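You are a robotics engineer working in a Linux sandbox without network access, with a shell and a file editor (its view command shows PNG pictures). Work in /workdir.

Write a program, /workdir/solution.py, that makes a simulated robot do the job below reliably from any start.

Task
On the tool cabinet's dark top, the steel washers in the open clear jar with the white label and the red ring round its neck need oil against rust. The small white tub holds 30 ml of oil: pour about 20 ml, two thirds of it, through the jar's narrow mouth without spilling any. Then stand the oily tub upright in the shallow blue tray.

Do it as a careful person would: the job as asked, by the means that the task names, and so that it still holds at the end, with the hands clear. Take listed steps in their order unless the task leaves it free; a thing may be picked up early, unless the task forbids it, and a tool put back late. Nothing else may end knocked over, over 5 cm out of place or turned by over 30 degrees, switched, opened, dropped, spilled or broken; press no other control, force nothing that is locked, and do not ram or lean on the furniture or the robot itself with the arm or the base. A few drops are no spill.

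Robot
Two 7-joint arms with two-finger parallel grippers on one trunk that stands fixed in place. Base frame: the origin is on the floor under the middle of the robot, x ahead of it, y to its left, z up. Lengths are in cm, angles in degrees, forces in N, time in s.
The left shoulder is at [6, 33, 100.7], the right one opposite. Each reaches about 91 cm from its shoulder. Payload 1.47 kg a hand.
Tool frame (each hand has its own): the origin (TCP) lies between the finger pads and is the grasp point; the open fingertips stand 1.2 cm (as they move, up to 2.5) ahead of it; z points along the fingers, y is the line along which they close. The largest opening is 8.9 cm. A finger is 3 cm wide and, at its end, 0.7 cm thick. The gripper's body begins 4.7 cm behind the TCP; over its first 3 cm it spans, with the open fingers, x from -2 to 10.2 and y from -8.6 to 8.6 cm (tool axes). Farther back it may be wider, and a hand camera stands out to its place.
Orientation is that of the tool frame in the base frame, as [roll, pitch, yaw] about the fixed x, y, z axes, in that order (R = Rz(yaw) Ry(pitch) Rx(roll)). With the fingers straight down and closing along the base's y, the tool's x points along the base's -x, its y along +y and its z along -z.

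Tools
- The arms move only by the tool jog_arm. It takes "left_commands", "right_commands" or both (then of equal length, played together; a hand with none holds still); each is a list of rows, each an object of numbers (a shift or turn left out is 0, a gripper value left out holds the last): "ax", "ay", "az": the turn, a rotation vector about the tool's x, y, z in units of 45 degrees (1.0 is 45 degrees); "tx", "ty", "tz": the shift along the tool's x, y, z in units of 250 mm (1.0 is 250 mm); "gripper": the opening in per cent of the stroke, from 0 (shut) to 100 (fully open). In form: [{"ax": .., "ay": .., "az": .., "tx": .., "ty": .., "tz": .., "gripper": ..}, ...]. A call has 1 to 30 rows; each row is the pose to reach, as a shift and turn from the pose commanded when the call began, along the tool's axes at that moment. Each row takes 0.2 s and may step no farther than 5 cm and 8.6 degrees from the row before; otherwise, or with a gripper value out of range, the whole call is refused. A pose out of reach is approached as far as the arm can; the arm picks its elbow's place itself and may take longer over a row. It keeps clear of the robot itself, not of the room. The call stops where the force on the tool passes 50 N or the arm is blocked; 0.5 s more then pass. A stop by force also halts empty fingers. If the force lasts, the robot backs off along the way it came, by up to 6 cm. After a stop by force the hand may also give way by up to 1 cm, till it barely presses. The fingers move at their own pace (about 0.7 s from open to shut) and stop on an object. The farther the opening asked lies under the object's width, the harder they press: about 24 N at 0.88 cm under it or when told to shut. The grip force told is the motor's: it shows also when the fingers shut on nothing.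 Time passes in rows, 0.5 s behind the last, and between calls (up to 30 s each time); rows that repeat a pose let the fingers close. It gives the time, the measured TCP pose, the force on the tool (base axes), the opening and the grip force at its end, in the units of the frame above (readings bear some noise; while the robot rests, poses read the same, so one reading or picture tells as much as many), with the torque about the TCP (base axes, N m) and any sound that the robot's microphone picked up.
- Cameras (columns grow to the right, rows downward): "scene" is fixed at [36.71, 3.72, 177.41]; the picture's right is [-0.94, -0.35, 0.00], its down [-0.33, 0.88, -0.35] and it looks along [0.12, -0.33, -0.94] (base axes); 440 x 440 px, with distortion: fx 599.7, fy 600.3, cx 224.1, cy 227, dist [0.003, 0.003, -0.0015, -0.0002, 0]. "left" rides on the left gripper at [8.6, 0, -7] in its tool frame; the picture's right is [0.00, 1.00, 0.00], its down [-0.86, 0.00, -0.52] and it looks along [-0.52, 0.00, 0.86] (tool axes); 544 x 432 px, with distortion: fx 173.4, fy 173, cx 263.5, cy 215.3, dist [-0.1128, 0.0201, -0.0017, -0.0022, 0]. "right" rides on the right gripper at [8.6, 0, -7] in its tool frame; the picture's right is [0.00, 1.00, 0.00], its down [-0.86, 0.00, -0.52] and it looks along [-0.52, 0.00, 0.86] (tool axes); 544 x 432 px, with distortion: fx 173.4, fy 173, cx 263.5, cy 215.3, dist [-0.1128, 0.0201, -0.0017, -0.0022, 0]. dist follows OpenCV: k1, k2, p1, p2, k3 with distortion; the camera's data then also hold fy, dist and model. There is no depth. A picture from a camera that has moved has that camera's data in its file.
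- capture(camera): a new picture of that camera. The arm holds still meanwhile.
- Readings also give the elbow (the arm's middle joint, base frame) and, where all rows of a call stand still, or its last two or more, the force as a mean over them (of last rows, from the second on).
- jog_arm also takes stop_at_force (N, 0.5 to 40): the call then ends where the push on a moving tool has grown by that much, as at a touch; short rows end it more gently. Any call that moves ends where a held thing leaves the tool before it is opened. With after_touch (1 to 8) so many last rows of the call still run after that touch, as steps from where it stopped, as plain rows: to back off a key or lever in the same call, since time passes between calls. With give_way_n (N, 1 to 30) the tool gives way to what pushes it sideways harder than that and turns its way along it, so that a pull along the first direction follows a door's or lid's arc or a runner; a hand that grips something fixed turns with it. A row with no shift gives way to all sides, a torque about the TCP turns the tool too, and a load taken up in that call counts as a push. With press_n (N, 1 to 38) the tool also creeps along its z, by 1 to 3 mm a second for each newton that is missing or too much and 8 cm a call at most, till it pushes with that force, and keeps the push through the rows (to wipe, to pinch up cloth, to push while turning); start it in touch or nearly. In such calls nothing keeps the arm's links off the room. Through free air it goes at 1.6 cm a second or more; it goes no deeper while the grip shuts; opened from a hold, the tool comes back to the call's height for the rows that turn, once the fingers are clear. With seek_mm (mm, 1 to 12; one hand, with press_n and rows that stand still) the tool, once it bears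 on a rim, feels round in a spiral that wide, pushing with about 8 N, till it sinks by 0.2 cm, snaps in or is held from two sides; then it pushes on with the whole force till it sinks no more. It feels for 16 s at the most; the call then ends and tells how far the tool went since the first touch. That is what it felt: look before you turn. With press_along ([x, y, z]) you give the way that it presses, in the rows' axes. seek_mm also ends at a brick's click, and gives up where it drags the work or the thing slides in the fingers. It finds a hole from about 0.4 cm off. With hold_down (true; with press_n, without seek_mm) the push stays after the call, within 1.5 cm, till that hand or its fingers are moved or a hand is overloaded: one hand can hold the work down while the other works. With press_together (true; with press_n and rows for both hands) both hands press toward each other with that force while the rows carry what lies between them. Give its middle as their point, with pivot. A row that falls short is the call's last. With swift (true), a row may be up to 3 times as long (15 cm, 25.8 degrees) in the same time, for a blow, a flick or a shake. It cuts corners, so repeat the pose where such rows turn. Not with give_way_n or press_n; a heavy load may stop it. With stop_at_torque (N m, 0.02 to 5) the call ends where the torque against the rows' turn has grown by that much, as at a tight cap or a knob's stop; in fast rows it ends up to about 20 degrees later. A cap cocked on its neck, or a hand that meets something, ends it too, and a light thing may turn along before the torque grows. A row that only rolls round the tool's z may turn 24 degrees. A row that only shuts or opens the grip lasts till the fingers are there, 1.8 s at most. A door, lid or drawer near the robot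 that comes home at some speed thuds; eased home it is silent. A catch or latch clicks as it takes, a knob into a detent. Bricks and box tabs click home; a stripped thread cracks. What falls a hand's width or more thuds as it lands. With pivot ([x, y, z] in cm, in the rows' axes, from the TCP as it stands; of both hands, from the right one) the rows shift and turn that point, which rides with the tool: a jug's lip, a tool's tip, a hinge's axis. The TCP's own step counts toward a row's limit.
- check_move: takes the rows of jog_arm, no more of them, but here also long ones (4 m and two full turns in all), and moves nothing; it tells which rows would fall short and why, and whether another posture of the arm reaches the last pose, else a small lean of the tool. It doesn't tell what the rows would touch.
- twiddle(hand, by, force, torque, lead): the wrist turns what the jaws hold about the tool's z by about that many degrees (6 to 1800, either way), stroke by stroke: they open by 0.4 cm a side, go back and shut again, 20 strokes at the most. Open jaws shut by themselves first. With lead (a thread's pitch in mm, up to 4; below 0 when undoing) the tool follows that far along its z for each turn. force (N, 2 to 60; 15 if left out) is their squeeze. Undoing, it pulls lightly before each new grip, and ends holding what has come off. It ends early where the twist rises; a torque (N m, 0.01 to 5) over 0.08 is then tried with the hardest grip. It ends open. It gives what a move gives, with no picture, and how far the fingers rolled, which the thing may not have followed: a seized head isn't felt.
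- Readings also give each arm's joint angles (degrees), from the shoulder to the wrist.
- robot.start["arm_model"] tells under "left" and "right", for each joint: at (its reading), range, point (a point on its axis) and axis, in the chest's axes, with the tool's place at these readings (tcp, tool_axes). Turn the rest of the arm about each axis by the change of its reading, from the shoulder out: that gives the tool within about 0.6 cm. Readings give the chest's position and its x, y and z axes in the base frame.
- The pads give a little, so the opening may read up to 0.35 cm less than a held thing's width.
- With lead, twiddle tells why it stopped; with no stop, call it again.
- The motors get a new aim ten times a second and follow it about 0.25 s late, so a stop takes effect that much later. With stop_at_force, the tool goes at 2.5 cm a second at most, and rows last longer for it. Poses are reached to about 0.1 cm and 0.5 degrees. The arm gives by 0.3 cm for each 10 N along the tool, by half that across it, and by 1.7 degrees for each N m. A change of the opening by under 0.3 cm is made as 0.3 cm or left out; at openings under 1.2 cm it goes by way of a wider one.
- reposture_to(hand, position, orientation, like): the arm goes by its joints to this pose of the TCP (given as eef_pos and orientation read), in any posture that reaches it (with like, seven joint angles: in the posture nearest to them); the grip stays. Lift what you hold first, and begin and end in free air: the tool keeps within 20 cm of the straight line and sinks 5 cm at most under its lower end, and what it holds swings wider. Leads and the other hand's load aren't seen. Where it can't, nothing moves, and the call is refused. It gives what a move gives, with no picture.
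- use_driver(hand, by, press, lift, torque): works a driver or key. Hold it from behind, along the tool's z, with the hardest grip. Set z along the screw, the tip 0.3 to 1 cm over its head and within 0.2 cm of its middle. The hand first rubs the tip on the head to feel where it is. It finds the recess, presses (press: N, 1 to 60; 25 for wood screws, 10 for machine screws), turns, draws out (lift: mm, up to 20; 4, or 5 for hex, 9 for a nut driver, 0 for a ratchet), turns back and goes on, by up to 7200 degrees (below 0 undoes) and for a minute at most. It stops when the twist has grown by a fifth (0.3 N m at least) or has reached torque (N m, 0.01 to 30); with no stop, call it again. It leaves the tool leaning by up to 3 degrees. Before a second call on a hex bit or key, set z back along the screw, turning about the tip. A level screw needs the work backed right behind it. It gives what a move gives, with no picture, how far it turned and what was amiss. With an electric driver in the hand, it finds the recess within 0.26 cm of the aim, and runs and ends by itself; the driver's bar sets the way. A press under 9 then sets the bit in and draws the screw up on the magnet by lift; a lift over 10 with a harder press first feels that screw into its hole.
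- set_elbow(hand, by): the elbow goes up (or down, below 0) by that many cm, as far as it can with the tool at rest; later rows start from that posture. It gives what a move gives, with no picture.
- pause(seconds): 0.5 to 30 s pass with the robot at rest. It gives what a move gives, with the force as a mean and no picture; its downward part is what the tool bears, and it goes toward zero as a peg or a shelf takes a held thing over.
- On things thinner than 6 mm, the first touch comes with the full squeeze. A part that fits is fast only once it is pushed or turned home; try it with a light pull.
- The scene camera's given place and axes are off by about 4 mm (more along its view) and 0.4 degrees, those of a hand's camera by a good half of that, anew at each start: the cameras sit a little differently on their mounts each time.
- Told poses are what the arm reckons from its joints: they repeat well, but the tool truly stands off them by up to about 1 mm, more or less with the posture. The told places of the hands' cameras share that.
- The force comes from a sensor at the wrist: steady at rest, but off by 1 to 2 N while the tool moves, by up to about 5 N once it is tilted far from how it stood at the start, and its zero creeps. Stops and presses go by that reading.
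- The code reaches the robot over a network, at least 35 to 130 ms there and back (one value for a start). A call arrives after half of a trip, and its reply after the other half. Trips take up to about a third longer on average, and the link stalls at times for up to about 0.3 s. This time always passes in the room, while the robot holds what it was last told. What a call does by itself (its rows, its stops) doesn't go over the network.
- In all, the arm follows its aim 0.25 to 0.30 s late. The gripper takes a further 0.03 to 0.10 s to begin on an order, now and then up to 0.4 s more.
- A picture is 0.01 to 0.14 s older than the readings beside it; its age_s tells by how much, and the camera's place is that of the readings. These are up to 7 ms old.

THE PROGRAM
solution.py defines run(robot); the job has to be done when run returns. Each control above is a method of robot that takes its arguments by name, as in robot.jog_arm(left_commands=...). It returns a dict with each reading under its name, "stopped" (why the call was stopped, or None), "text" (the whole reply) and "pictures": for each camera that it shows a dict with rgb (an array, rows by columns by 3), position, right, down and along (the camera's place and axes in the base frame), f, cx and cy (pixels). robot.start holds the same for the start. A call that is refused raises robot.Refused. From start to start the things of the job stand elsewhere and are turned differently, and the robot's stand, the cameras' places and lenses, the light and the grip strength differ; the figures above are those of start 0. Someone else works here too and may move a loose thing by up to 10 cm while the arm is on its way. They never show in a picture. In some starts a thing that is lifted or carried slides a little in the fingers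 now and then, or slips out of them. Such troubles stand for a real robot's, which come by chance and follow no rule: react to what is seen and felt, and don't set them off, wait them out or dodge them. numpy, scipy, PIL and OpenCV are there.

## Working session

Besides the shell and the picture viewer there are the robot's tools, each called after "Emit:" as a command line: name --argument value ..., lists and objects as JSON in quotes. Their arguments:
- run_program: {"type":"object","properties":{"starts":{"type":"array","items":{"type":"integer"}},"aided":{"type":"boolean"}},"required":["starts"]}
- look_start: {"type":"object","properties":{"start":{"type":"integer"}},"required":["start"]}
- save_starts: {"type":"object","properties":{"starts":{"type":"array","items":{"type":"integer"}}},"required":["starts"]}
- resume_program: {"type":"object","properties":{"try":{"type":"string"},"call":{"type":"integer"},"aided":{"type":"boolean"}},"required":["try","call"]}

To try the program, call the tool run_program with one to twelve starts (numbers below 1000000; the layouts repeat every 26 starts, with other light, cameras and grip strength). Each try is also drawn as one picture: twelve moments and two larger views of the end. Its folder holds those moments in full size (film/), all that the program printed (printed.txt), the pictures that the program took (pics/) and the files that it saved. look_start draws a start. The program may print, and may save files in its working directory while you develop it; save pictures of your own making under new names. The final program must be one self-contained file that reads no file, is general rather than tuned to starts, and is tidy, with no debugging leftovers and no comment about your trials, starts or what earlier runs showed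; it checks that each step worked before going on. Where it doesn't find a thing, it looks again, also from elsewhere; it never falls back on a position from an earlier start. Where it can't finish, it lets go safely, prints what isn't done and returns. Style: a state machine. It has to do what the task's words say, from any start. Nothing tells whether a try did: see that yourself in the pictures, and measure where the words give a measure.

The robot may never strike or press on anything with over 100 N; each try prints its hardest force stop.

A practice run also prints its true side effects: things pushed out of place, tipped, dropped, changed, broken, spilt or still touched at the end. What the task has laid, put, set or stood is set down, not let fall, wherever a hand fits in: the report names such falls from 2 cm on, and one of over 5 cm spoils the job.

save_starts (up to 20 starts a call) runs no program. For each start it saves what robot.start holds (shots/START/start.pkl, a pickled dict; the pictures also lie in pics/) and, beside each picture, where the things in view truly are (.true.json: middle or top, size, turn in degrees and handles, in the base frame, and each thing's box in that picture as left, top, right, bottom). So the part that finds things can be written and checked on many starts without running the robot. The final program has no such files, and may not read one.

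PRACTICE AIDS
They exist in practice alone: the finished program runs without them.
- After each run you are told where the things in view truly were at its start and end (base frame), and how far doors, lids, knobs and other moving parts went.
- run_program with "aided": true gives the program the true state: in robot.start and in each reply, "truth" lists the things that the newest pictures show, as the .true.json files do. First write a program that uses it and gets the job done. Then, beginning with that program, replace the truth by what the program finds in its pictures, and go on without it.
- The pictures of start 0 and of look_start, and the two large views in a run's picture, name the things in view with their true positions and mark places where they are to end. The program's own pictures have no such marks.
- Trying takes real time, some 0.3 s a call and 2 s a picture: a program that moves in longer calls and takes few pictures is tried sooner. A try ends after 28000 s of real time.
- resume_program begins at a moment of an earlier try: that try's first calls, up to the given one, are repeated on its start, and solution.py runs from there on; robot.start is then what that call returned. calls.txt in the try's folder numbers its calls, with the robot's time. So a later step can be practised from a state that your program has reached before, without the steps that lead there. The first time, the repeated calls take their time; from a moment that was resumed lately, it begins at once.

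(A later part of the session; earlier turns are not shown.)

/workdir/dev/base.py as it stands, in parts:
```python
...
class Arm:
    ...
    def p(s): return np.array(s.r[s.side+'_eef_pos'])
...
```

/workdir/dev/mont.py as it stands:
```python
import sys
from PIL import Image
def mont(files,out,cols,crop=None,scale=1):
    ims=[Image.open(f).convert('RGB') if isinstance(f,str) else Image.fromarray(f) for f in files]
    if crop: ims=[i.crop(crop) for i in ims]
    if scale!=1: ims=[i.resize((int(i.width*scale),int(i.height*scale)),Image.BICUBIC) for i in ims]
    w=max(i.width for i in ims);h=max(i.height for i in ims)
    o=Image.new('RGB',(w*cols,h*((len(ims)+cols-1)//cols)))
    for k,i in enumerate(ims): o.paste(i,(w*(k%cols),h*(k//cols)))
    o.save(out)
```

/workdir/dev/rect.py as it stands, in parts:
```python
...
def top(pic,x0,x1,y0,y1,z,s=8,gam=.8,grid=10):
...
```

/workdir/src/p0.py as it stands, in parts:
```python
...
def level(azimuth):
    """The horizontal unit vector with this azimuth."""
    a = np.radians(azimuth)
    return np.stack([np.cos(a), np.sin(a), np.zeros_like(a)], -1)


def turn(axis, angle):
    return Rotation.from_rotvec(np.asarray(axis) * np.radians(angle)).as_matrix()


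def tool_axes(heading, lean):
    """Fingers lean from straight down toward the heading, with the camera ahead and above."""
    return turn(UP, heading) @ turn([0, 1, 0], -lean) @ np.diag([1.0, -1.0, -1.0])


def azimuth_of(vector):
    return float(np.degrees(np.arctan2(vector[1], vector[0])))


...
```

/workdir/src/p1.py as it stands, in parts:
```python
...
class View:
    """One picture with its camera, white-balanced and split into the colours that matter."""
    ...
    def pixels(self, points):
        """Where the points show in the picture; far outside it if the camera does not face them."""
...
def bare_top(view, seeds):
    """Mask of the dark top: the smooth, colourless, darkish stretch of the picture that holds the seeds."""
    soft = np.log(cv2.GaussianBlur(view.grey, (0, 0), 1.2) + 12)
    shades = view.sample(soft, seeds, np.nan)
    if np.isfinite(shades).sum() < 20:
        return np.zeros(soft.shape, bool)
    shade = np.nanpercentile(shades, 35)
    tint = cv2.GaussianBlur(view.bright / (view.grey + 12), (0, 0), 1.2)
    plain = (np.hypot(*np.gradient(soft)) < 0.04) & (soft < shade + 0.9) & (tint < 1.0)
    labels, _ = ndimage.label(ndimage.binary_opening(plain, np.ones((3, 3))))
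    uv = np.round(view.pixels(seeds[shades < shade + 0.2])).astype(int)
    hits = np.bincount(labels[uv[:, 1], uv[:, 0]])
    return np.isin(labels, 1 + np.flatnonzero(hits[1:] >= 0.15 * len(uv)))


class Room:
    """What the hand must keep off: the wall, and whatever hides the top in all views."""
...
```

View /workdir/pics/a.png

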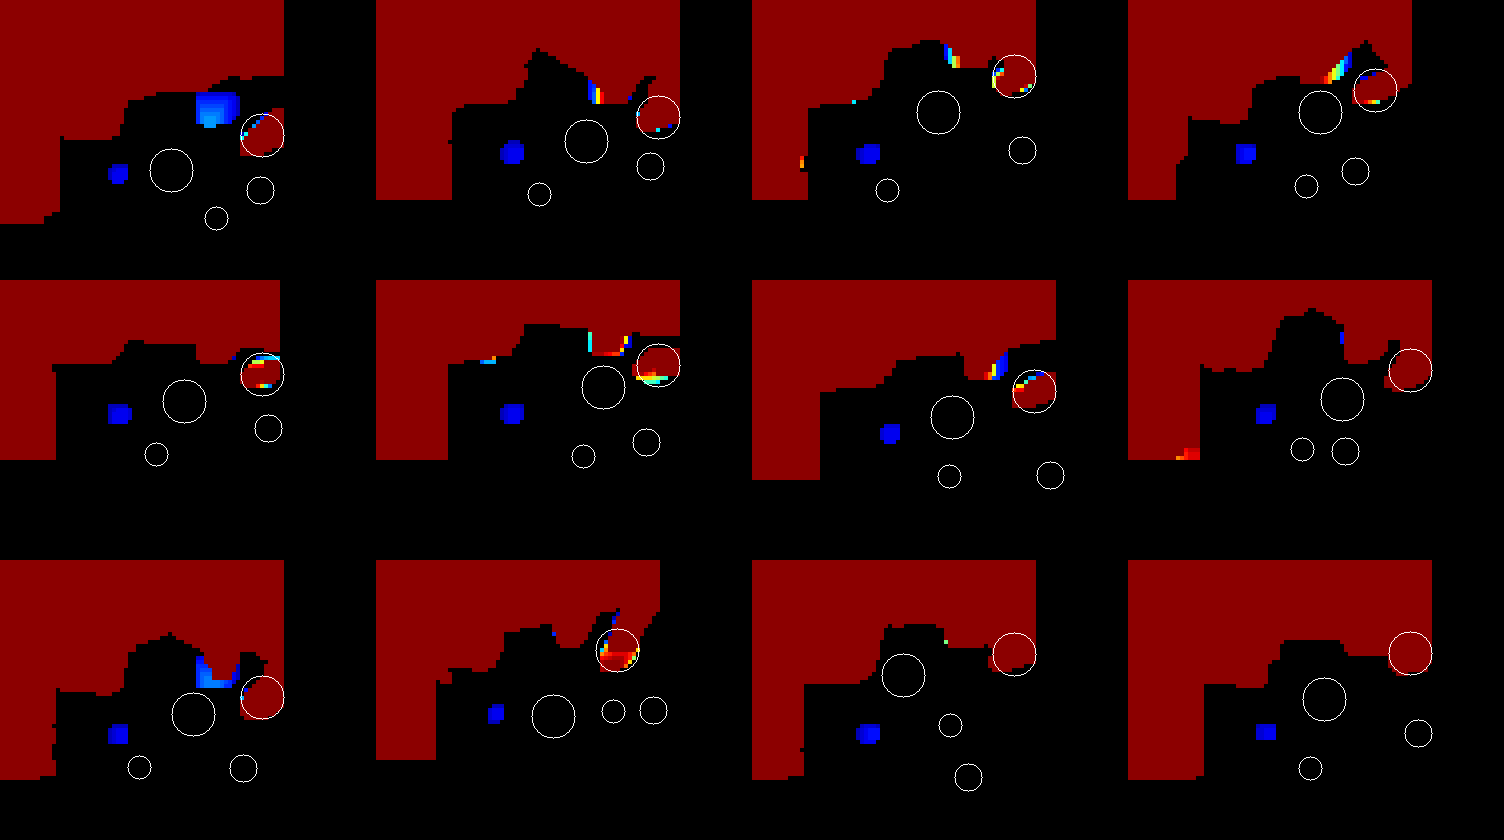

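View /workdir/pics/b.png

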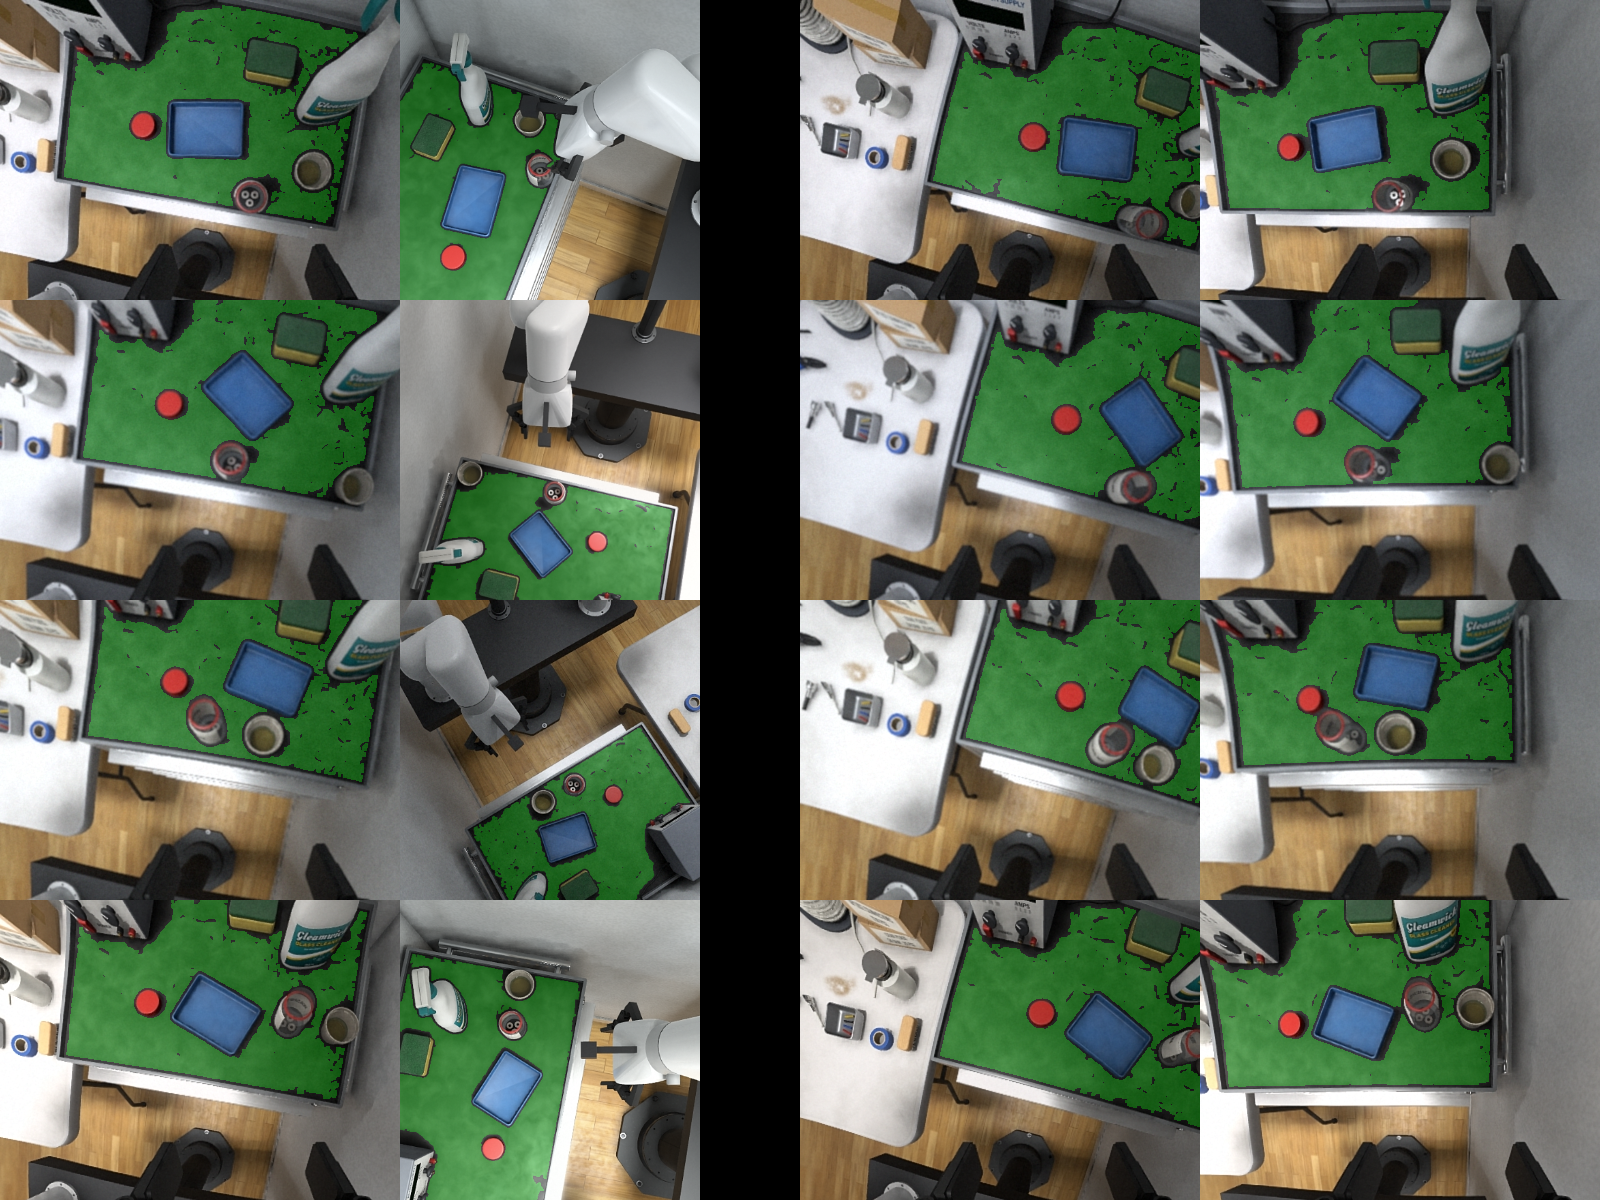

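```bash
cd /workdir/src; python - <<'E'
s=open('p1.py').read()
s=s.replace("""    plain = (np.hypot(*np.gradient(soft)) < 0.04) & (soft < shade + 0.9) & (tint < 1.0)
    labels, _ = ndimage.label(ndimage.binary_opening(plain, np.ones((3, 3))))
    uv = np.round(view.pixels(seeds[shades < shade + 0.2])).astype(int)
""","""    uv = np.round(view.pixels(seeds[shades < shade + 0.2])).astype(int)
    slope = np.hypot(*np.gradient(soft))
    grain = np.clip(2.5 * np.median(slope[uv[:, 1], uv[:, 0]]), 0.04, 0.055)
    plain = (slope < grain) & (soft < shade + 0.9) & (tint < 1.0)
    labels, _ = ndimage.label(ndimage.binary_opening(plain, np.ones((3, 3))))
""")
s=s.replace("    return np.isin(labels, 1 + np.flatnonzero(hits[1:] >= 0.15 * len(uv)))","    return ndimage.binary_closing(np.isin(labels, 1 + np.flatnonzero(hits[1:] >= 0.15 * len(uv))), np.ones((4, 4)))")
open('p1.py','w').write(s)
E
cat > p2.py <<'E'

# ---------------------------------------------------------------- planning

GRIP_LEAN = 45.0                # the hand's lean while the tub is upright; the camera then looks into the tub
GRIP_HEIGHT = 3.8               # of the TCP over the tub's foot
CARRY_HEIGHT = JAR_HEIGHT + 2.7  # of the tub's foot over the top
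AIM_TILT, FULL_TILT = 33.0, 70.0


def between(start, end, shares):
    """Poses on the straight way from one pose (place, axes) to another."""
    shares = np.asarray(shares)[:, None]
    swing = Rotation.from_matrix(start[1].T @ end[1]).as_rotvec()
    return list(zip(start[0] + shares * (end[0] - start[0]),
                    start[1] @ Rotation.from_rotvec(shares * swing).as_matrix()))


def raised(pose, height):
    return pose[0] + height * UP, pose[1]


class Hold:
    """How the tub sits in the hand: its rim's middle and its axis, in the tool frame."""

    def __init__(self, rim=None, axis=None):
        self.axis = tool_axes(0, GRIP_LEAN).T @ UP if axis is None else axis
        self.rim = self.axis * (TUB_HEIGHT - GRIP_HEIGHT) if rim is None else rim

    def tub(self, pose):
        """The rim's middle and the axis in the base frame, with the hand at this pose."""
        return pose[0] + pose[1] @ self.rim, pose[1] @ self.axis

    def frame(self, side):
        """The tub's axes in the tool frame; the first points `side` degrees left of the hand's heading."""
        ahead = np.cross(self.axis, [0.0, 1.0, 0.0])
        out = turn(self.axis, side) @ ahead / np.linalg.norm(ahead)
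        return np.column_stack([out, np.cross(self.axis, out), self.axis])

    def upright(self, foot, heading):
        """The hand's pose that has the tub standing upright on this point."""
        axes = turn(UP, heading) @ self.frame(0).T
        return foot + TUB_HEIGHT * UP - axes @ self.rim, axes

    def tilted(self, lip, azimuth, side, tilt):
        """The hand's pose that has the tub tilted toward the azimuth, its lowest rim point at `lip`."""
        frame = self.frame(side)
        axes = turn(UP, azimuth) @ turn([0, 1, 0], tilt) @ frame.T
        return lip - axes @ (self.rim + TUB_RADIUS * frame[:, 0]), axes


class Pour:
    """One way of bringing the tub's lip over the jar's mouth."""

    SHORT = 0.3                 # the lip stays this far short of the mouth's middle, as the oil runs on a little

    def __init__(self, azimuth, side, heading):
        self.azimuth, self.side, self.heading = azimuth, side, heading

    def standby(self, hold, jar):
        return hold.upright(jar - level(self.azimuth) * (TUB_RADIUS + 5.0) + CARRY_HEIGHT * UP, self.heading)

    def pose(self, hold, jar, tilt):
        """The lip is as low as the tub's wall allows over the near edge of the mouth."""
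        height = max(2.4, 0.8 + 2.2 / np.tan(np.radians(tilt)))
        lip = jar + (JAR_HEIGHT + height) * UP - self.SHORT * level(self.azimuth)
        return hold.tilted(lip, self.azimuth, self.side, tilt)


def hand_spheres(gap):
    """Spheres (x, y, z, radius) in the tool frame that enclose the hand at this opening."""
    half, ahead = gap / 2, 0.65 * (8.9 - gap)
    finger = [(x, half + y, ahead + z, r) for x in (-1.0, 1.0) for y, z, r in
              ((0.4, 0.8, 0.55), (0.5, -0.8, 0.65), (1.0, -2.4, 0.85), (1.9, -3.7, 0.95), (2.7, -4.9, 1.0))]
    finger += [(x, half + 2.8, ahead - 6.5, 1.3) for x in (-0.7, 0.7)]
    side = finger + [(0, 3.2, -6.9, 2.3), (0, 1.8, -9.5, 3.9)]
    middle = [(0, 0, -6.9, 2.3), (8.6, 0, -8.0, 2.9), (0, 0, -14, 4.3), (0, 0, -20, 4.3), (0, 0, -26, 4.3)]
    return np.array(side + [(x, -y, z, r) for x, y, z, r in side] + middle)


class Planner:
    """Tries many ways through on a model of the right arm and rates them by reach and clearance."""

    def __init__(self, start):
        model, chest = start['arm_model']['right'], np.array(start['chest position'])
        self.rest, self.limits = np.array(model['at']), np.array(model['range'])
        self.points = np.array(model['point']) + chest
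        self.hinges = np.array(model['axis']) / np.linalg.norm(model['axis'], axis=1, keepdims=True)
        self.tcp = np.array(model['tcp']) + chest
        self.axes = Rotation.from_matrix(np.array(model['tool_axes']).T).as_matrix()

    def bearing(self, place):
        """The azimuth of a place as seen from the shoulder."""
        return azimuth_of(place - self.points[0])

    def forward(self, joints):
        spin, shift = np.tile(np.eye(3), (len(joints), 1, 1)), np.zeros((len(joints), 3))
        points, hinges = [], []
        for k, (point, hinge) in enumerate(zip(self.points, self.hinges)):
            points.append(spin @ point + shift)
            hinges.append(spin @ hinge)
            spin = spin @ turn(hinge, joints[:, k:k + 1] - self.rest[k])
            shift = points[-1] - spin @ point
        return spin @ self.tcp + shift, spin @ self.axes, np.stack(points, 1), np.stack(hinges, 1)

    def track(self, joints, place, axes):
        """The least change of the joints that reaches the poses, as the arm itself would choose it."""
        for _ in range(3):
            tcp, now, points, hinges = self.forward(joints)
            swing = Rotation.from_matrix(axes @ now.transpose(0, 2, 1)).as_rotvec()
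            error = np.hstack([place - tcp, 20 * swing])[..., None]
            jacobian = np.concatenate([np.cross(hinges, tcp[:, None] - points), 20 * hinges], 2)
            square = jacobian.transpose(0, 2, 1) @ jacobian + 0.3 * np.eye(6)
            joints = joints + np.clip(np.degrees(jacobian @ np.linalg.solve(square, error))[..., 0], -15, 15)
        return joints

    def margins(self, joints, place, spheres, room, jar):
        """For each way, by how much it keeps each kind of trouble away at this moment."""
        tcp, axes, points, hinges = self.forward(joints)
        centres, radii = tcp[:, None] + spheres[:, :3] @ axes.transpose(0, 2, 1), spheres[:, 3]
        arm = np.stack([points[:, 3] - 8.5 * hinges[:, 3], points[:, 3], points[:, 5] - 17 * hinges[:, 4],
                        points[:, 5] - 5.5 * hinges[:, 5], points[:, 5]], 1)
        wall = np.minimum((arm[..., 1] - [5.3, 5.5, 4.8, 4.5, 4.5]).min(1), (centres[..., 1] - radii).min(1))
        beside = np.linalg.norm(centres[..., :2] - jar[:2], axis=2) - JAR_RADIUS
        above = centres[..., 2] - TOP - JAR_HEIGHT
        to_jar = np.where((beside > 0) & (above > 0), np.hypot(beside, above), np.maximum(beside, above))
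        return dict(wall=wall - room.wall,
                    clutter=(room.clearance(centres) - radii).min(1),
                    jar=(to_jar - radii).min(1),
                    elbow=joints[:, 3] - 23.0,
                    limits=np.minimum(joints - self.limits[:, 0], self.limits[:, 1] - joints).min(1),
                    reach=1.0 - np.linalg.norm(tcp - place, axis=1))

    def choose(self, joints, ways, extra, spheres, room, jar):
        """The index of the best way (each a list of poses) and whether it is safe."""
        wanted = dict(wall=(3.5, 3.0), clutter=(4.0, 1.0), jar=(2.0, 3.0), elbow=(32.0, 4.0), limits=(15.0, 3.0),
                      reach=(0.8, 10.0))
        shares = np.linspace(0, 1, 11)[1:]
        poses = [[pose for a, b in zip(way, way[1:]) for pose in between(a, b, shares)] for way in ways]
        joints = np.tile(np.asarray(joints, float), (len(ways), 1))
        least, travel = {}, np.zeros(len(ways))
        for moment in zip(*poses):
            place, axes = map(np.array, zip(*moment))
            before, joints = joints, self.track(joints, place, axes)
            travel += np.linalg.norm(joints - before, axis=1)
            for kind, margin in self.margins(joints, place, spheres, room, jar).items():
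                least[kind] = np.minimum(least.get(kind, np.inf), margin)
        cost = travel / 400 + np.asarray(extra)
        for kind, (margin, weight) in wanted.items():
            cost += weight * np.clip(1 - least[kind] / margin, 0, 3) ** 2
        safe = np.all([least[kind] > 0 for kind in wanted], axis=0)
        best = int(np.argmin(cost + 100 * ~safe))
        self.report = {k: round(float(v[best]), 1) for k, v in least.items()}, round(cost[best], 2), joints[best]
        return best, bool(safe[best])

E
cat > /tmp/t2.py <<'E'
import sys,pickle,glob,time,json; sys.path.insert(0,'/workdir/dev')
exec(''.join(open(f'/workdir/src/p{i}.py').read() for i in range(3)))
np.set_printoptions(precision=0,suppress=True,linewidth=200)
class Fake: 
    def clearance(s,p): return np.full(p.shape[:-1],50.)
for s in range(26):
    d=pickle.load(open(f'/workdir/shots/{s}/start.pkl','rb')); T={}
    for c in ['scene','left','right']:
        for t in json.load(open(f'/workdir/shots/{s}/pics/000_{c}.true.json'))['things']: T.setdefault(t['name'],np.array(t['centre']))
    F=lambda n:T[n]*[1,1,0]+[0,0,85]
    tub,jar,tray=F('tub'),F('washer jar'),F('parts tray')
    if s<12:
        L=pickle.load(open(f'/workdir/runs/018_start{s}/log.pkl','rb')); room=Room([View(r['pictures'][r['cam']]) for r in L][:5],tub,jar)
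    else:
        room=Fake(); room.wall=-54.5 if s in (17,20,21) else -49.5
    P=Planner(d); t0=time.time()
    q=np.array([[-17,-37,25,130,18,60,-9.]]); start=(np.array([45,-22,112.]),tool_axes(10,35))
    for _ in range(5): q=P.track(q,start[0][None],start[1][None])
    H=Hold(); hs=np.arange(-45,61,5)
    ways=[[start,H.upright(tub+CARRY_HEIGHT*UP,h),H.upright(tub,h),H.upright(tub+CARRY_HEIGHT*UP,h)] for h in hs]
    i,ok=P.choose(q[0],ways,0.3*((hs-P.bearing(tub))/45)**2,hand_spheres(8.3),room,jar); r1=P.report; h=hs[i]; cur=ways[i][-1]
    b=P.bearing(jar)
    pours=[Pour(b+t+side,side,b+np.clip(t,-k,k)) for side in (-30,-15,0,15,30) for t in range(-70,71,10) for k in (15,40) if k==15 or abs(t)>15]
    ways=[[cur,p.standby(H,jar),p.pose(H,jar,AIM_TILT),p.pose(H,jar,50),p.pose(H,jar,FULL_TILT),p.pose(H,jar,AIM_TILT),p.standby(H,jar)] for p in pours]
    j,ok2=P.choose(r1[2],ways,[0.6*abs(p.side)/30 for p in pours],hand_spheres(6.7),room,jar); r2=P.report; p=pours[j]; cur=ways[j][-1]
    b=P.bearing(tray); hs2=b+np.arange(-50,51,10)
    ways=[[cur,H.upright(tray+CARRY_HEIGHT*UP,g),H.upright(tray,g),H.upright(tray+CARRY_HEIGHT*UP,g)] for g in hs2]
    k,ok3=P.choose(r2[2],ways,0*hs2,hand_spheres(8.),room,jar); r3=P.report
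    f=lambda r:' '.join(f'{v:4.1f}' for v in list(r[0].values())[:4])+f' c{r[1]:4.1f}'
    print(f'{s:2d} h{h:3d} {ok:d} {f(r1)} | az{p.azimuth:4.0f} s{p.side:3d} h{p.heading:3.0f} {ok2:d} {f(r2)} | h{hs2[k]:3.0f} {ok3:d} {f(r3)} {r3[2]} {time.time()-t0:.1f}')
E
python /tmp/t2.py
```

```text
 0 h 25 1  1.6  6.2  2.0 114.7 c 1.5 | az -57 s  0 h-27 1  1.9  6.7  2.4 85.5 c 1.7 | h-29 1 24.4  3.3  4.5 89.3 c 0.3 [-78. -50.  93. 112.  21.  36.  45.] 0.7
 1 h 20 1  6.8  5.3 16.3 103.3 c 0.6 | az  95 s  0 h 65 1  7.3  5.0  2.4 60.5 c 0.7 | h 61 1  7.9  3.7  5.7 76.3 c 0.2 [  1.  18.  -1.  99.  53.  51. -91.] 0.6
 2 h-25 1  7.2  9.6 20.8 100.3 c 0.7 | az -39 s  0 h -9 1 10.9 10.0  2.4 42.9 c 0.9 | h-26 1 20.2  8.3  4.3 62.4 c 0.3 [-120.  -42.  126.   85.    1.   34.   49.] 0.6
 3 h 30 1  3.3 12.7  3.7 104.9 c 0.6 | az  91 s  0 h 36 1  3.3 12.8  2.4 59.4 c 0.7 | h  3 1  3.7  3.4  3.6 75.9 c 0.5 [ 31.  25. -20.  99.  -4.  13.  17.] 0.4
 4 h-25 1  7.8  6.1 16.0 99.2 c 0.7 | az -45 s  0 h-15 1 11.5  7.2  2.4 38.0 c 0.9 | h  5 1 12.0  7.7  1.8 80.4 c 0.4 [-137.  -24.  151.  103.    5.   12.   10.] 0.5
 5 h  0 1  4.0 11.3  4.4 109.6 c 0.3 | az  83 s  0 h 53 1  6.7 11.9  2.4 58.2 c 0.9 | h  6 1  7.1  2.8  3.6 77.3 c 0.5 [ 14.  24.  -9. 100.  11.  11.  -8.] 0.6
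 6 h-15 1  4.5 13.6 12.8 118.8 c 0.5 | az  87 s  0 h 57 1  3.5 12.6  2.4 70.9 c 0.9 | h 53 1  5.2  4.7  2.1 77.5 c 0.3 [ 33.  20. -33. 100.  64.  48. -88.] 0.6
 7 h 35 1  8.4 13.5  2.8 104.1 c 0.6 | az  90 s  0 h 60 1  7.9 12.4  2.4 43.4 c 0.7 | h 59 1  7.2  2.6  5.4 62.1 c 0.3 [ -1.  28.   0.  85.  50.  53. -86.] 0.6
 8 h  0 1  3.9  8.9 15.1 118.8 c 0.4 | az -38 s  0 h -8 1 10.4  9.6  2.4 57.6 c 0.9 | h-35 1 26.2  4.7  3.4 84.6 c 0.2 [-88. -53.  94. 108.  26.  38.  42.] 0.4
 9 h 20 1  0.7  9.6  1.6 95.5 c 2.6 | az  65 s  0 h 20 1  1.3  2.9  2.4 30.6 c 2.0 | h 59 1  2.6  7.3  2.2 86.0 c 0.4 [  0.  12.  12. 109.  52.  38. -83.] 0.5
10 h  5 1  6.1 18.9  8.3 118.8 c 0.3 | az -55 s  0 h-25 1 10.8  6.1  2.4 44.2 c 0.9 | h  1 1 21.4  2.4  4.4 65.7 c 0.5 [-118.  -40.  130.   89.   23.   22.   12.] 0.4
11 h 15 1  4.0 12.0 13.8 105.9 c 0.6 | az  92 s  0 h 62 1  4.7 12.6  2.4 74.4 c 0.7 | h 64 1  7.3  6.2  4.6 73.0 c 0.2 [  7.  20.  -4.  96.  53.  52. -90.] 0.4
12 h-30 1  7.2 45.7 11.7 111.2 c 0.6 | az -71 s-15 h-26 1 10.3 45.7  1.4 39.7 c 1.3 | h-14 1 20.2 45.7  1.2 34.8 c 0.8 [-136.  -56.  134.   58.   14.   38.   33.] 0.4
13 h 35 1  1.2 45.7  2.7 88.4 c 1.9 | az  83 s  0 h 28 1  2.1 45.7  2.4 39.7 c 1.2 | h 34 1  3.1 45.7  2.8 52.3 c 0.3 [ 10.  38.   4.  75.  30.  28. -45.] 0.4
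14 h-30 1  6.3 45.7 18.3 115.1 c 0.6 | az -41 s  0 h-11 1 10.2 45.7  2.4 57.9 c 0.8 | h-19 1 23.0 45.7  2.9 67.9 c 0.3 [-105.  -45.  116.   91.   12.   32.   43.] 0.4
15 h 10 1  4.8 45.7 23.7 118.2 c 0.4 | az 124 s 15 h 54 1  5.8 45.7  1.4 32.5 c 1.4 | h 41 1  6.2 45.7  5.0 58.1 c 0.2 [  3.  36.  21.  81.  14.  23. -36.] 0.5
16 h  5 1  6.6 45.7 20.4 118.7 c 0.5 | az -26 s  0 h  4 1 10.4 45.7  2.4 34.1 c 0.9 | h-34 1 25.9 45.7  4.3 88.4 c 0.2 [-84. -48.  94. 111.  18.  36.  47.] 0.6
17 h-35 1  6.2 45.7 19.0 117.1 c 0.6 | az -40 s  0 h-10 1 10.5 45.7  2.4 61.7 c 0.8 | h-23 1 27.6 45.7  4.3 56.0 c 0.4 [-117.  -50.  120.   79.   14.   37.   42.] 0.6
18 h 35 1  3.5 45.7  5.6 100.4 c 0.6 | az  93 s  0 h 38 1  3.6 45.7  2.4 40.1 c 0.7 | h 17 1  4.5 45.7  4.3 30.8 c 0.4 [ 24.  52. -13.  54.  16.  30.  -8.] 0.6
19 h-20 1  9.7 45.7 11.4 114.9 c 0.6 | az -42 s  0 h-12 1 16.4 45.7  2.4 45.1 c 0.8 | h  8 1 13.9 45.7  1.7 84.2 c 0.5 [-125.  -23.  141.  107.   15.   11.    3.] 0.6
20 h 15 1  5.5 45.7  9.9 106.1 c 0.6 | az  84 s  0 h 54 1  5.6 45.7  2.4 67.7 c 0.7 | h 61 0  7.1 45.7 -0.0 76.2 c 3.3 [  4.  18.  -4.  99.  54.  51. -91.] 0.4
21 h -5 1 14.6 45.7  4.5 113.3 c 0.6 | az -35 s  0 h -5 1 23.6 45.7  2.4 30.9 c 0.8 | h-48 1 18.8 45.7  4.3 95.2 c 0.2 [-90. -45.  90. 119.  13.  33.  50.] 0.4
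22 h-30 1  7.3 45.7 31.2 115.6 c 0.6 | az -40 s-15 h  5 1 12.7 45.7  1.4 55.2 c 1.3 | h-28 1 26.5 45.7  4.3 85.5 c 0.2 [-79. -44.  96. 111.  11.  35.  51.] 0.5
23 h-15 1  8.6 45.7  1.8 118.1 c 0.7 | az -58 s  0 h-28 1 11.7 45.7  2.4 53.7 c 0.8 | h-14 1 20.9 45.7  1.7 76.4 c 0.3 [-111.  -37.  120.   99.   10.   22.   33.] 0.7
24 h 30 1  3.4 45.7  5.4 103.2 c 0.6 | az  91 s  0 h 36 1  3.4 45.7  2.4 36.6 c 0.7 | h 64 1  2.8 45.7  1.0 61.0 c 1.1 [ -1.  29.   8.  84.  45.  51. -84.] 0.6
25 h-20 1  9.7 45.7 22.0 104.4 c 0.6 | az -49 s-15 h -4 1 14.5 45.7  1.4 53.9 c 1.3 | h-34 1 25.3 45.7  4.3 67.3 c 0.2 [-107.  -46.  113.   90.    7.   40.   55.] 0.6
```

```bash
cd /workdir; cat > /tmp/t3.py <<'E'
import sys,pickle,glob,time,json; sys.path.insert(0,'/workdir/dev')
exec(''.join(open(f'/workdir/src/p{i}.py').read() for i in range(3)))
np.set_printoptions(precision=0,suppress=True,linewidth=200)
class Fake: 
    def clearance(s,p): return np.full(p.shape[:-1],50.)
D=[]
for s in range(26):
    d=pickle.load(open(f'/workdir/shots/{s}/start.pkl','rb')); T={}
    for c in ['scene','left','right']:
        for t in json.load(open(f'/workdir/shots/{s}/pics/000_{c}.true.json'))['things']: T.setdefault(t['name'],np.array(t['centre']))
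    F=lambda n:T[n]*[1,1,0]+[0,0,85]
    tub,jar,tray=F('tub'),F('washer jar'),F('parts tray')
    if s<12:
        L=pickle.load(open(f'/workdir/runs/018_start{s}/log.pkl','rb')); room=Room([View(r['pictures'][r['cam']]) for r in L][:5],tub,jar)
    else:
        room=Fake(); room.wall=-54.5 if s in (17,20,21) else -49.5
    D.append((s,d,tub,jar,tray,room))
like=[float(x) for x in sys.argv[1].split(',')]; lean=float(sys.argv[2]); out=[]
for s,d,tub,jar,tray,room in D:
    P=Planner(d)
    q=np.array([like]); start=(np.array([45,-22,112.]),tool_axes(0,lean))
    for _ in range(5): q=P.track(q,start[0][None],start[1][None])
    H=Hold(); hs=np.arange(-45,61,5)
    ways=[[start,H.upright(tub+CARRY_HEIGHT*UP,h),H.upright(tub,h),H.upright(tub+CARRY_HEIGHT*UP,h)] for h in hs]
    i,ok=P.choose(q[0],ways,0.2*((hs-P.bearing(tub))/45)**2,hand_spheres(8.3),room,jar); r1=P.report; h=hs[i]; cur=ways[i][-1]
    b=P.bearing(jar)
    pours=[Pour(b+t+side,side,b+np.clip(t,-k,k)) for side in (-30,-15,0,15,30) for t in range(-70,71,10) for k in (15,40) if k==15 or abs(t)>15]
    ways=[[cur,p.standby(H,jar),p.pose(H,jar,AIM_TILT),p.pose(H,jar,50),p.pose(H,jar,FULL_TILT),p.pose(H,jar,AIM_TILT),p.standby(H,jar)] for p in pours]
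    j,ok2=P.choose(r1[2],ways,[0.6*abs(p.side)/30 for p in pours],hand_spheres(6.7),room,jar); r2=P.report; p=pours[j]; cur=ways[j][-1]
    b=P.bearing(tray); hs2=b+np.arange(-80,81,10)
    ways=[[cur,H.upright(tray+CARRY_HEIGHT*UP,g),H.upright(tray,g),H.upright(tray+CARRY_HEIGHT*UP,g)] for g in hs2]
    k,ok3=P.choose(r2[2],ways,0*hs2,hand_spheres(8.),room,jar); r3=P.report
    out.append([r1[1],r2[1],r3[1],r1[0]['wall'],r1[0]['jar'],r2[0]['wall'],r2[0]['elbow'],h,p.azimuth,p.side])
out=np.array(out); np.set_printoptions(precision=1)
print(like,lean,q[0].round(),'\n mean',out.mean(0)[:3],'max',out.max(0)[:3],out.argmax(0)[:3],'min',out.min(0)[3:7],'\n h',out[:,7].astype(int),'\n az',out[:,8].astype(int))
E
for l in "-17,-37,25,130,18,60,-9 35" "-35,-42,38,130,30,60,-15 35" "-50,-50,48,130,42,65,-25 35" "-65,-62,58,130,55,70,-30 35" "5,-35,5,130,5,55,0 35"; do python /tmp/t3.py $l & done; wait; nproc
```

```text
[-65.0, -62.0, 58.0, 130.0, 55.0, 70.0, -30.0] 35.0 [-55. -69.  43. 135.  56.  71. -26.] 
 mean [0.4 0.8 0.3] max [1.  1.2 0.8] [ 9 15 12] min [ 2.4  1.5  2.6 31.4] 
 h [ 20 -25 -20  10 -20 -25 -35  10 -15  15   0 -30 -25  30 -25  -5   0 -35  -5 -15 -30   5 -25 -10 -10 -15] 
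 az [ 83  95 101  90  94  83 -53  90 102  74  84 -47 -70  72  99 124 114 -39  93  97 -55 104 119  82  90 111]
[-35.0, -42.0, 38.0, 130.0, 30.0, 60.0, -15.0] 35.0 [-32. -53.  37. 138.  35.  54. -10.] 
 mean [1.1 0.8 0.4] max [9.6 1.3 1.1] [ 9 15 20] min [ 2.3 -1.4  4.1 30.4] 
 h [ 25 -35 -30   5 -30 -35 -40  15  -5 -15   0 -40 -35 -30 -35 -20 -15 -40 -10 -25 -35 -10 -35 -15 -15 -25] 
 az [ 83 -44 -38 -49 -45 -56 -53  90 -37 -65 -55 -47 -70 -57 -40 -45 -25 -39 -46 -42 -55 -35 -40 -57 -49 -48]
[5.0, -35.0, 5.0, 130.0, 5.0, 55.0, 0.0] 35.0 [  1. -41.  15. 140.   1.  46.  15.] 
 mean [1.  1.  0.4] max [2.  1.7 1. ] [19 12 12] min [ 1.4  0.8  2.3 29.2] 
 h [-15  -5  10  15  10  20 -10  10   0  15 -10  15   0  25  -5 -15 -10 -10  10  10  15  -5 -10  -5  15   5] 
 az [-16 -34 101 -19  94  83  16 -49  -7  74 -55  -7  99  82  19 -45 -25  -9 -46 -42  84 -35 -40   2  90 121]
[-17.0, -37.0, 25.0, 130.0, 18.0, 60.0, -9.0] 35.0 [-18. -46.  29. 139.  20.  49.   0.] 
 mean [0.7 1.  0.5] max [2.9 2.  4.2] [ 9  9 24] min [ 0.5  0.8  1.3 30.6] 
 h [-15 -35 -30  30 -30   0 -15  40   0  20   5 -35 -30  40 -35  10 -10 -40 -10 -25 -35 -10 -30 -15 -15 -25] 
 az [-61 -44 -38  90 -45  83   6  90 -37  64 -55 -47 -70  82 -40 124 -25 -39 -46 -42 -55 -35 -40 -57 -49 -48]
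[-50.0, -50.0, 48.0, 130.0, 42.0, 65.0, -25.0] 35.0 [-45. -61.  42. 136.  47.  63. -20.] 
 mean [0.7 0.8 0.4] max [4.1 1.2 3.1] [ 9 15 20] min [ 1.6 -0.1  3.4 29.8] 
 h [ 25 -35 -35  10 -30 -35 -45  45 -30   0 -20 -40 -35  15 -40 -20 -15 -45 -10 -30 -40 -10 -35 -10 -15 -25] 
 az [ 83 -44 -38 -49 -45 -56 -53  90 -37 -65 -55 -47 -70  82 -40 -45 -25 -39 -46 -42 -55 -35 -40 -57 -49 -48]
2
```

```bash
cd /workdir; cat > /tmp/v.py <<'E'
import sys; sys.path.insert(0,'/workdir/dev')
from rect import *
ims=[]
for s in (4,5):
    d=pickle.load(open(f'shots/{s}/start.pkl','rb'))
    ims.append(top(d['pictures']['scene'],-25,30,-50,45,74,s=7))
mont(ims,'pics/a.png',2)
exec(''.join(open(f'/workdir/src/p{i}.py').read() for i in range(3)))
P=Planner(d); np.set_printoptions(precision=1,suppress=True)
for q in ([-55,-69,43,135,56,71,-26],[-120,-42,126,85,1,34,49],[-45,-61,42,136,47,63,-20]):
    p,R,J,A=P.forward(np.array([q],float)); print(J[0,2],J[0,3],A[0,3],J[0,5])
E
python /tmp/v.py
```

```text
[ -9.7 -10.6 111.2] [ -6.   -9.7 114.8] [ 0.5  0.6 -0.6] [ 25.1 -18.7 128.3]
[ 15.8 -16.  122.5] [ 20.6 -16.1 120.4] [-0.2  0.8 -0.5] [ 54.9 -10.8 115.2]
[-12.1 -14.9 114.9] [ -8.3 -13.7 118.3] [ 0.3  0.8 -0.6] [ 25.  -19.2 128.1]
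```

View /workdir/pics/a.png

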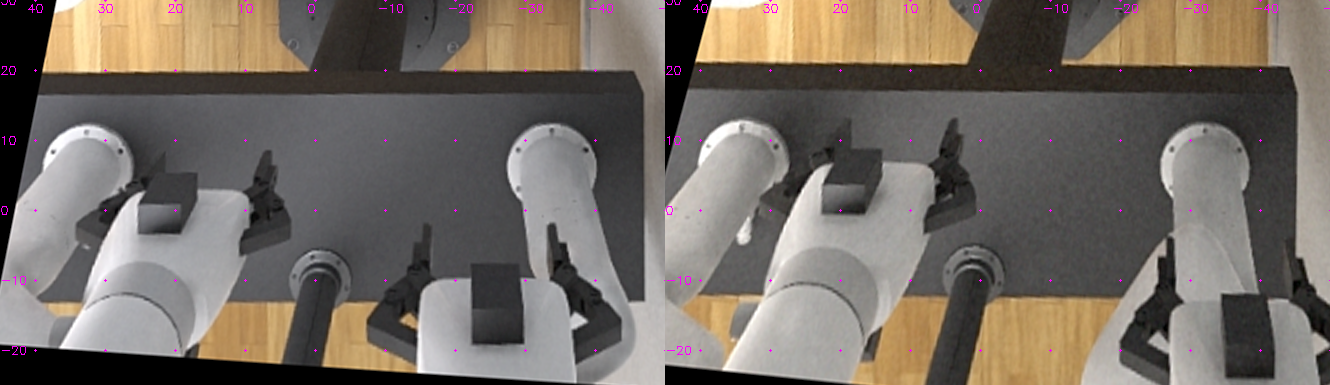

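```bash
cd /workdir; python - <<'E'
s=open('src/p2.py').read()
s=s.replace("""                    elbow=joints""","""                    mast=np.linalg.norm(points[:, 2:4, :2] - MAST, axis=2).min(1) - 9.0,
                    elbow=joints""")
s=s.replace("""        wanted = dict(wall=(3.5, 3.0), clutter=(4.0, 1.0), jar=(2.0, 3.0), elbow=(32.0, 4.0), limits=(15.0, 3.0),
                      reach=(0.8, 10.0))""","""        wanted = dict(wall=(3.5, 3.0), clutter=(4.0, 1.0), jar=(2.0, 3.0), mast=(4.0, 2.0), elbow=(32.0, 4.0),
                      limits=(15.0, 3.0), reach=(0.8, 10.0))""")
s=s.replace("joints = np.tile(np.asarray(joints, float), (len(ways), 1))","joints = np.broadcast_to(np.asarray(joints, float), (len(ways), 7))")
s=s.replace("AIM_TILT, FULL_TILT = 33.0, 70.0\n","AIM_TILT, FULL_TILT = 33.0, 70.0\nMAST = np.array([-9.0, 0.0])    # the robot's own post, behind the shoulders\n")
open('src/p2.py','w').write(s)
s=open('/tmp/t3.py').read()
i=s.index("like=[float")
s=s[:i]+'''
likes=np.array([[-15,-25,20,125,15,50,-5],[-35,-35,40,125,30,55,-15],[-55,-45,55,125,42,60,-22],[-70,-60,62,125,55,68,-28.]]); out=[]
for s,d,tub,jar,tray,room in D:
    P=Planner(d)
    q=likes; start=(np.array([50,-25,112.]),tool_axes(0,35))
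    for _ in range(5): q=P.track(q,start[0][None],start[1][None])
    if s==0: print(q,P.forward(q)[2][:,2:4].reshape(4,6))
    H=Hold(); C=[(k,h) for k in range(len(q)) for h in np.arange(-45,61,5)]
    ways=[[start,H.upright(tub+CARRY_HEIGHT*UP,h),H.upright(tub,h),H.upright(tub+CARRY_HEIGHT*UP,h)] for k,h in C]
    i,ok=P.choose(q[[k for k,h in C]],ways,[0.2*((h-P.bearing(tub))/45)**2 for k,h in C],hand_spheres(8.3),room,jar); r1=P.report; k0,h=C[i]; cur=ways[i][-1]
    b=P.bearing(jar)
    pours=[Pour(b+t+side,side,b+np.clip(t,-k,k)) for side in (-30,-15,0,15,30) for t in range(-70,71,10) for k in (15,40) if k==15 or abs(t)>15]
    ways=[[cur,p.standby(H,jar),p.pose(H,jar,AIM_TILT),p.pose(H,jar,50),p.pose(H,jar,FULL_TILT),p.pose(H,jar,AIM_TILT),p.standby(H,jar)] for p in pours]
    j,ok2=P.choose(r1[2],ways,[0.6*abs(p.side)/30 for p in pours],hand_spheres(6.7),room,jar); r2=P.report; p=pours[j]; cur=ways[j][-1]
    b=P.bearing(tray); hs2=b+np.arange(-80,81,10)
    ways=[[cur,H.upright(tray+CARRY_HEIGHT*UP,g),H.upright(tray,g),H.upright(tray+CARRY_HEIGHT*UP,g)] for g in hs2]
    k,ok3=P.choose(r2[2],ways,0*hs2,hand_spheres(8.),room,jar); r3=P.report
    f=lambda r:' '.join(f'{v:4.1f}' for v in list(r[0].values())[:5])+f' c{r[1]:4.1f}'
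    print(f'{s:2d} {k0} h{h:3d} {ok:d} {f(r1)} {r1[2][5]:3.0f} | az{p.azimuth:4.0f} s{p.side:3d} h{p.heading:3.0f} {ok2:d} {f(r2)} | h{hs2[k]:3.0f} {ok3:d} {f(r3)}')
'''
open('/tmp/t3.py','w').write(s)
E
python /tmp/t3.py
```

```text
[[-16. -34.  24. 134.  13.  43.   1.]
 [-37. -41.  38. 133.  32.  48. -13.]
 [-51. -50.  45. 131.  46.  56. -23.]
 [-63. -60.  48. 130.  58.  67. -30.]] [[-10. -28. 125.  -5. -28. 128.]
 [-10. -21. 123.  -5. -21. 125.]
 [ -8. -15. 119.  -4. -15. 122.]
 [ -5. -10. 115.  -1. -10. 118.]]
 0 1 h 25 1  2.3  6.2  2.0 13.0 112.1 c 0.9  26 | az  83 s  0 h 28 1  4.1  6.3  2.4 19.6 86.5 c 0.7 | h 61 1  3.4  6.3  2.2 20.4 92.0 c 0.3
 1 2 h-35 1 12.2  4.2 14.9  5.6 102.5 c 0.5  26 | az -45 s  0 h 10 1 15.4  6.6  2.4  3.7 57.2 c 0.9 | h-29 1 27.8  6.9  2.6  4.8 83.0 c 0.3
 2 2 h-35 1  8.2  9.1 20.0  6.0 93.6 c 0.5  28 | az -39 s  0 h 16 1 11.9 10.5  2.4  4.0 41.6 c 1.0 | h-16 1 24.7  8.3  4.3  7.2 65.1 c 0.3
 3 0 h 25 1  3.2 13.0  3.2 19.5 104.1 c 0.7  15 | az  91 s  0 h 36 1  3.0 13.0  2.4 26.3 59.5 c 0.8 | h  3 1  3.5  3.4  3.6 26.6 76.0 c 0.5
 4 2 h-30 1  8.3  5.8 16.1  6.2 94.1 c 0.5  25 | az  95 s  0 h 65 1  4.9  6.6  2.4 14.0 40.2 c 0.8 | h 55 1 10.4  5.1  4.0 22.3 63.3 c 0.2
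 5 0 h  0 1  3.5 11.3  4.4 19.1 109.7 c 0.4   4 | az  83 s  0 h 53 1  6.7 11.9  2.4 26.1 58.5 c 0.8 | h -4 1  7.4  3.3  2.8 27.0 76.7 c 0.5
 6 1 h-15 1  4.5 13.6 13.0 12.2 112.3 c 0.5   5 | az  87 s  0 h 57 1  6.2 12.6  2.4 20.0 70.0 c 0.9 | h 63 1  6.2  4.0  2.3 25.4 73.0 c 0.2
 7 1 h 15 1  4.5 14.4  2.4 12.8 110.7 c 0.4   6 | az  90 s  0 h 60 1  6.1 12.4  2.4 25.6 42.4 c 0.9 | h 29 1  4.6  3.5  3.7 30.3 80.1 c 0.3
 8 0 h  0 1  4.1  8.9 15.1 18.8 113.9 c 0.3   5 | az -38 s  0 h -8 1  8.1  9.6  2.4  7.4 57.9 c 0.9 | h-35 1 23.1  4.7  3.4  7.2 85.4 c 0.3
 9 3 h 15 1  2.4  9.6  1.5  2.5 94.4 c 1.2  36 | az  75 s  0 h 20 1  2.6  2.5  2.4 20.8 38.5 c 1.0 | h 49 1  4.4  7.7  2.7 19.7 88.1 c 0.2
10 0 h 10 1  3.8 19.0  8.7 18.9 114.0 c 0.4   6 | az -55 s  0 h-25 1  8.0  6.1  2.4  6.3 44.3 c 1.0 | h  1 1 20.7  2.4  4.4  7.6 66.0 c 0.5
11 2 h-40 1  8.3 11.5 13.1  5.3 105.1 c 0.5  26 | az -38 s  0 h  7 1 11.6 12.0  2.4  4.0 67.6 c 0.9 | h-26 1 27.1  7.1  2.6  4.8 80.1 c 0.3
12 2 h-35 1  7.7 45.7 11.3  5.3 105.3 c 0.5  27 | az -71 s-15 h-26 1 10.7 45.7  1.4  6.6 38.5 c 1.2 | h-14 1 26.0 45.7  1.2  9.7 32.2 c 0.8
13 3 h 30 1  5.8 45.7  2.1  2.7 87.7 c 0.7  46 | az  73 s  0 h 53 1  2.8 45.7  2.4 21.5 31.4 c 0.7 | h 44 1  4.4 45.7  3.7 22.5 43.2 c 0.3
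14 2 h-40 1  7.0 45.7 17.7  4.5 107.5 c 0.5  30 | az -41 s  0 h 14 1 10.7 45.7  2.4  3.3 56.8 c 1.0 | h -9 1 24.1 45.7  2.4  5.9 70.1 c 0.3
15 0 h 10 1  4.4 45.7 23.7 19.0 113.2 c 0.3   3 | az 124 s 15 h 54 1  4.9 45.7  1.4 24.9 33.2 c 1.4 | h 41 1  8.3 45.7  5.0 30.8 57.3 c 0.2
16 0 h 10 1  5.0 45.7 20.9 18.9 113.9 c 0.3   5 | az 114 s  0 h 59 1  3.3 45.7  2.4 21.1 37.2 c 0.9 | h 56 1  5.2 45.7  5.8 26.8 90.3 c 0.2
17 2 h-45 1  6.5 45.7 19.7  4.5 109.7 c 0.5  28 | az -30 s  0 h 15 1 10.7 45.7  2.4  3.5 56.1 c 1.0 | h-13 1 27.6 45.7  4.3  6.9 59.4 c 0.4
18 1 h-10 1 15.7 45.7  1.9 12.2 105.9 c 0.5  10 | az -47 s  0 h-17 1 17.7 45.7  2.4  4.2 37.2 c 0.8 | h  7 1 17.9 45.7  4.3  5.5 27.8 c 0.5
19 2 h-30 1 14.3 45.7 11.2  4.3 107.1 c 0.5  30 | az -32 s  0 h 13 1 17.2 45.7  2.4  3.6 37.8 c 1.0 | h  8 1 23.1 45.7  1.7  7.3 79.2 c 0.4
20 2 h-40 1  9.8 45.7  7.4  5.2 104.8 c 0.5  28 | az -46 s  0 h -1 1 12.5 45.7  2.4  4.1 60.1 c 0.9 | h 91 1  0.5 45.7  2.5 12.3 49.9 c 2.7
21 2 h -5 1 22.5 45.7  4.5  4.1 108.1 c 0.4  27 | az 105 s  0 h 50 1 15.0 45.7  2.4  6.2 33.5 c 0.9 | h 52 1  4.7 45.7  6.2 23.2 90.3 c 0.3
22 2 h-35 1  7.8 45.7 33.1  4.8 109.6 c 0.5  27 | az -20 s-15 h 30 1 12.6 45.7  1.4  3.8 40.1 c 1.5 | h -8 1 25.9 45.7  4.3  4.3 94.5 c 0.2
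23 1 h-15 1  9.1 45.7  1.8 12.1 111.5 c 0.6   7 | az -58 s  0 h-28 1 11.7 45.7  2.4  3.4 53.2 c 0.8 | h-44 1 29.8 45.7  2.3  3.8 53.1 c 0.3
24 2 h-20 1 16.4 45.7  1.8  5.7 103.0 c 0.5  26 | az -49 s  0 h  6 1 18.2 45.7  2.4  4.3 33.3 c 0.9 | h 74 1 11.5 45.7  1.9 10.9 49.2 c 0.6
25 2 h-25 1 14.1 45.7 22.0  6.0 98.7 c 0.5  26 | az 111 s 15 h 76 1  8.3 45.7  1.4 10.4 49.9 c 1.4 | h 56 1 14.0 45.7  6.1 21.4 68.8 c 0.2
```

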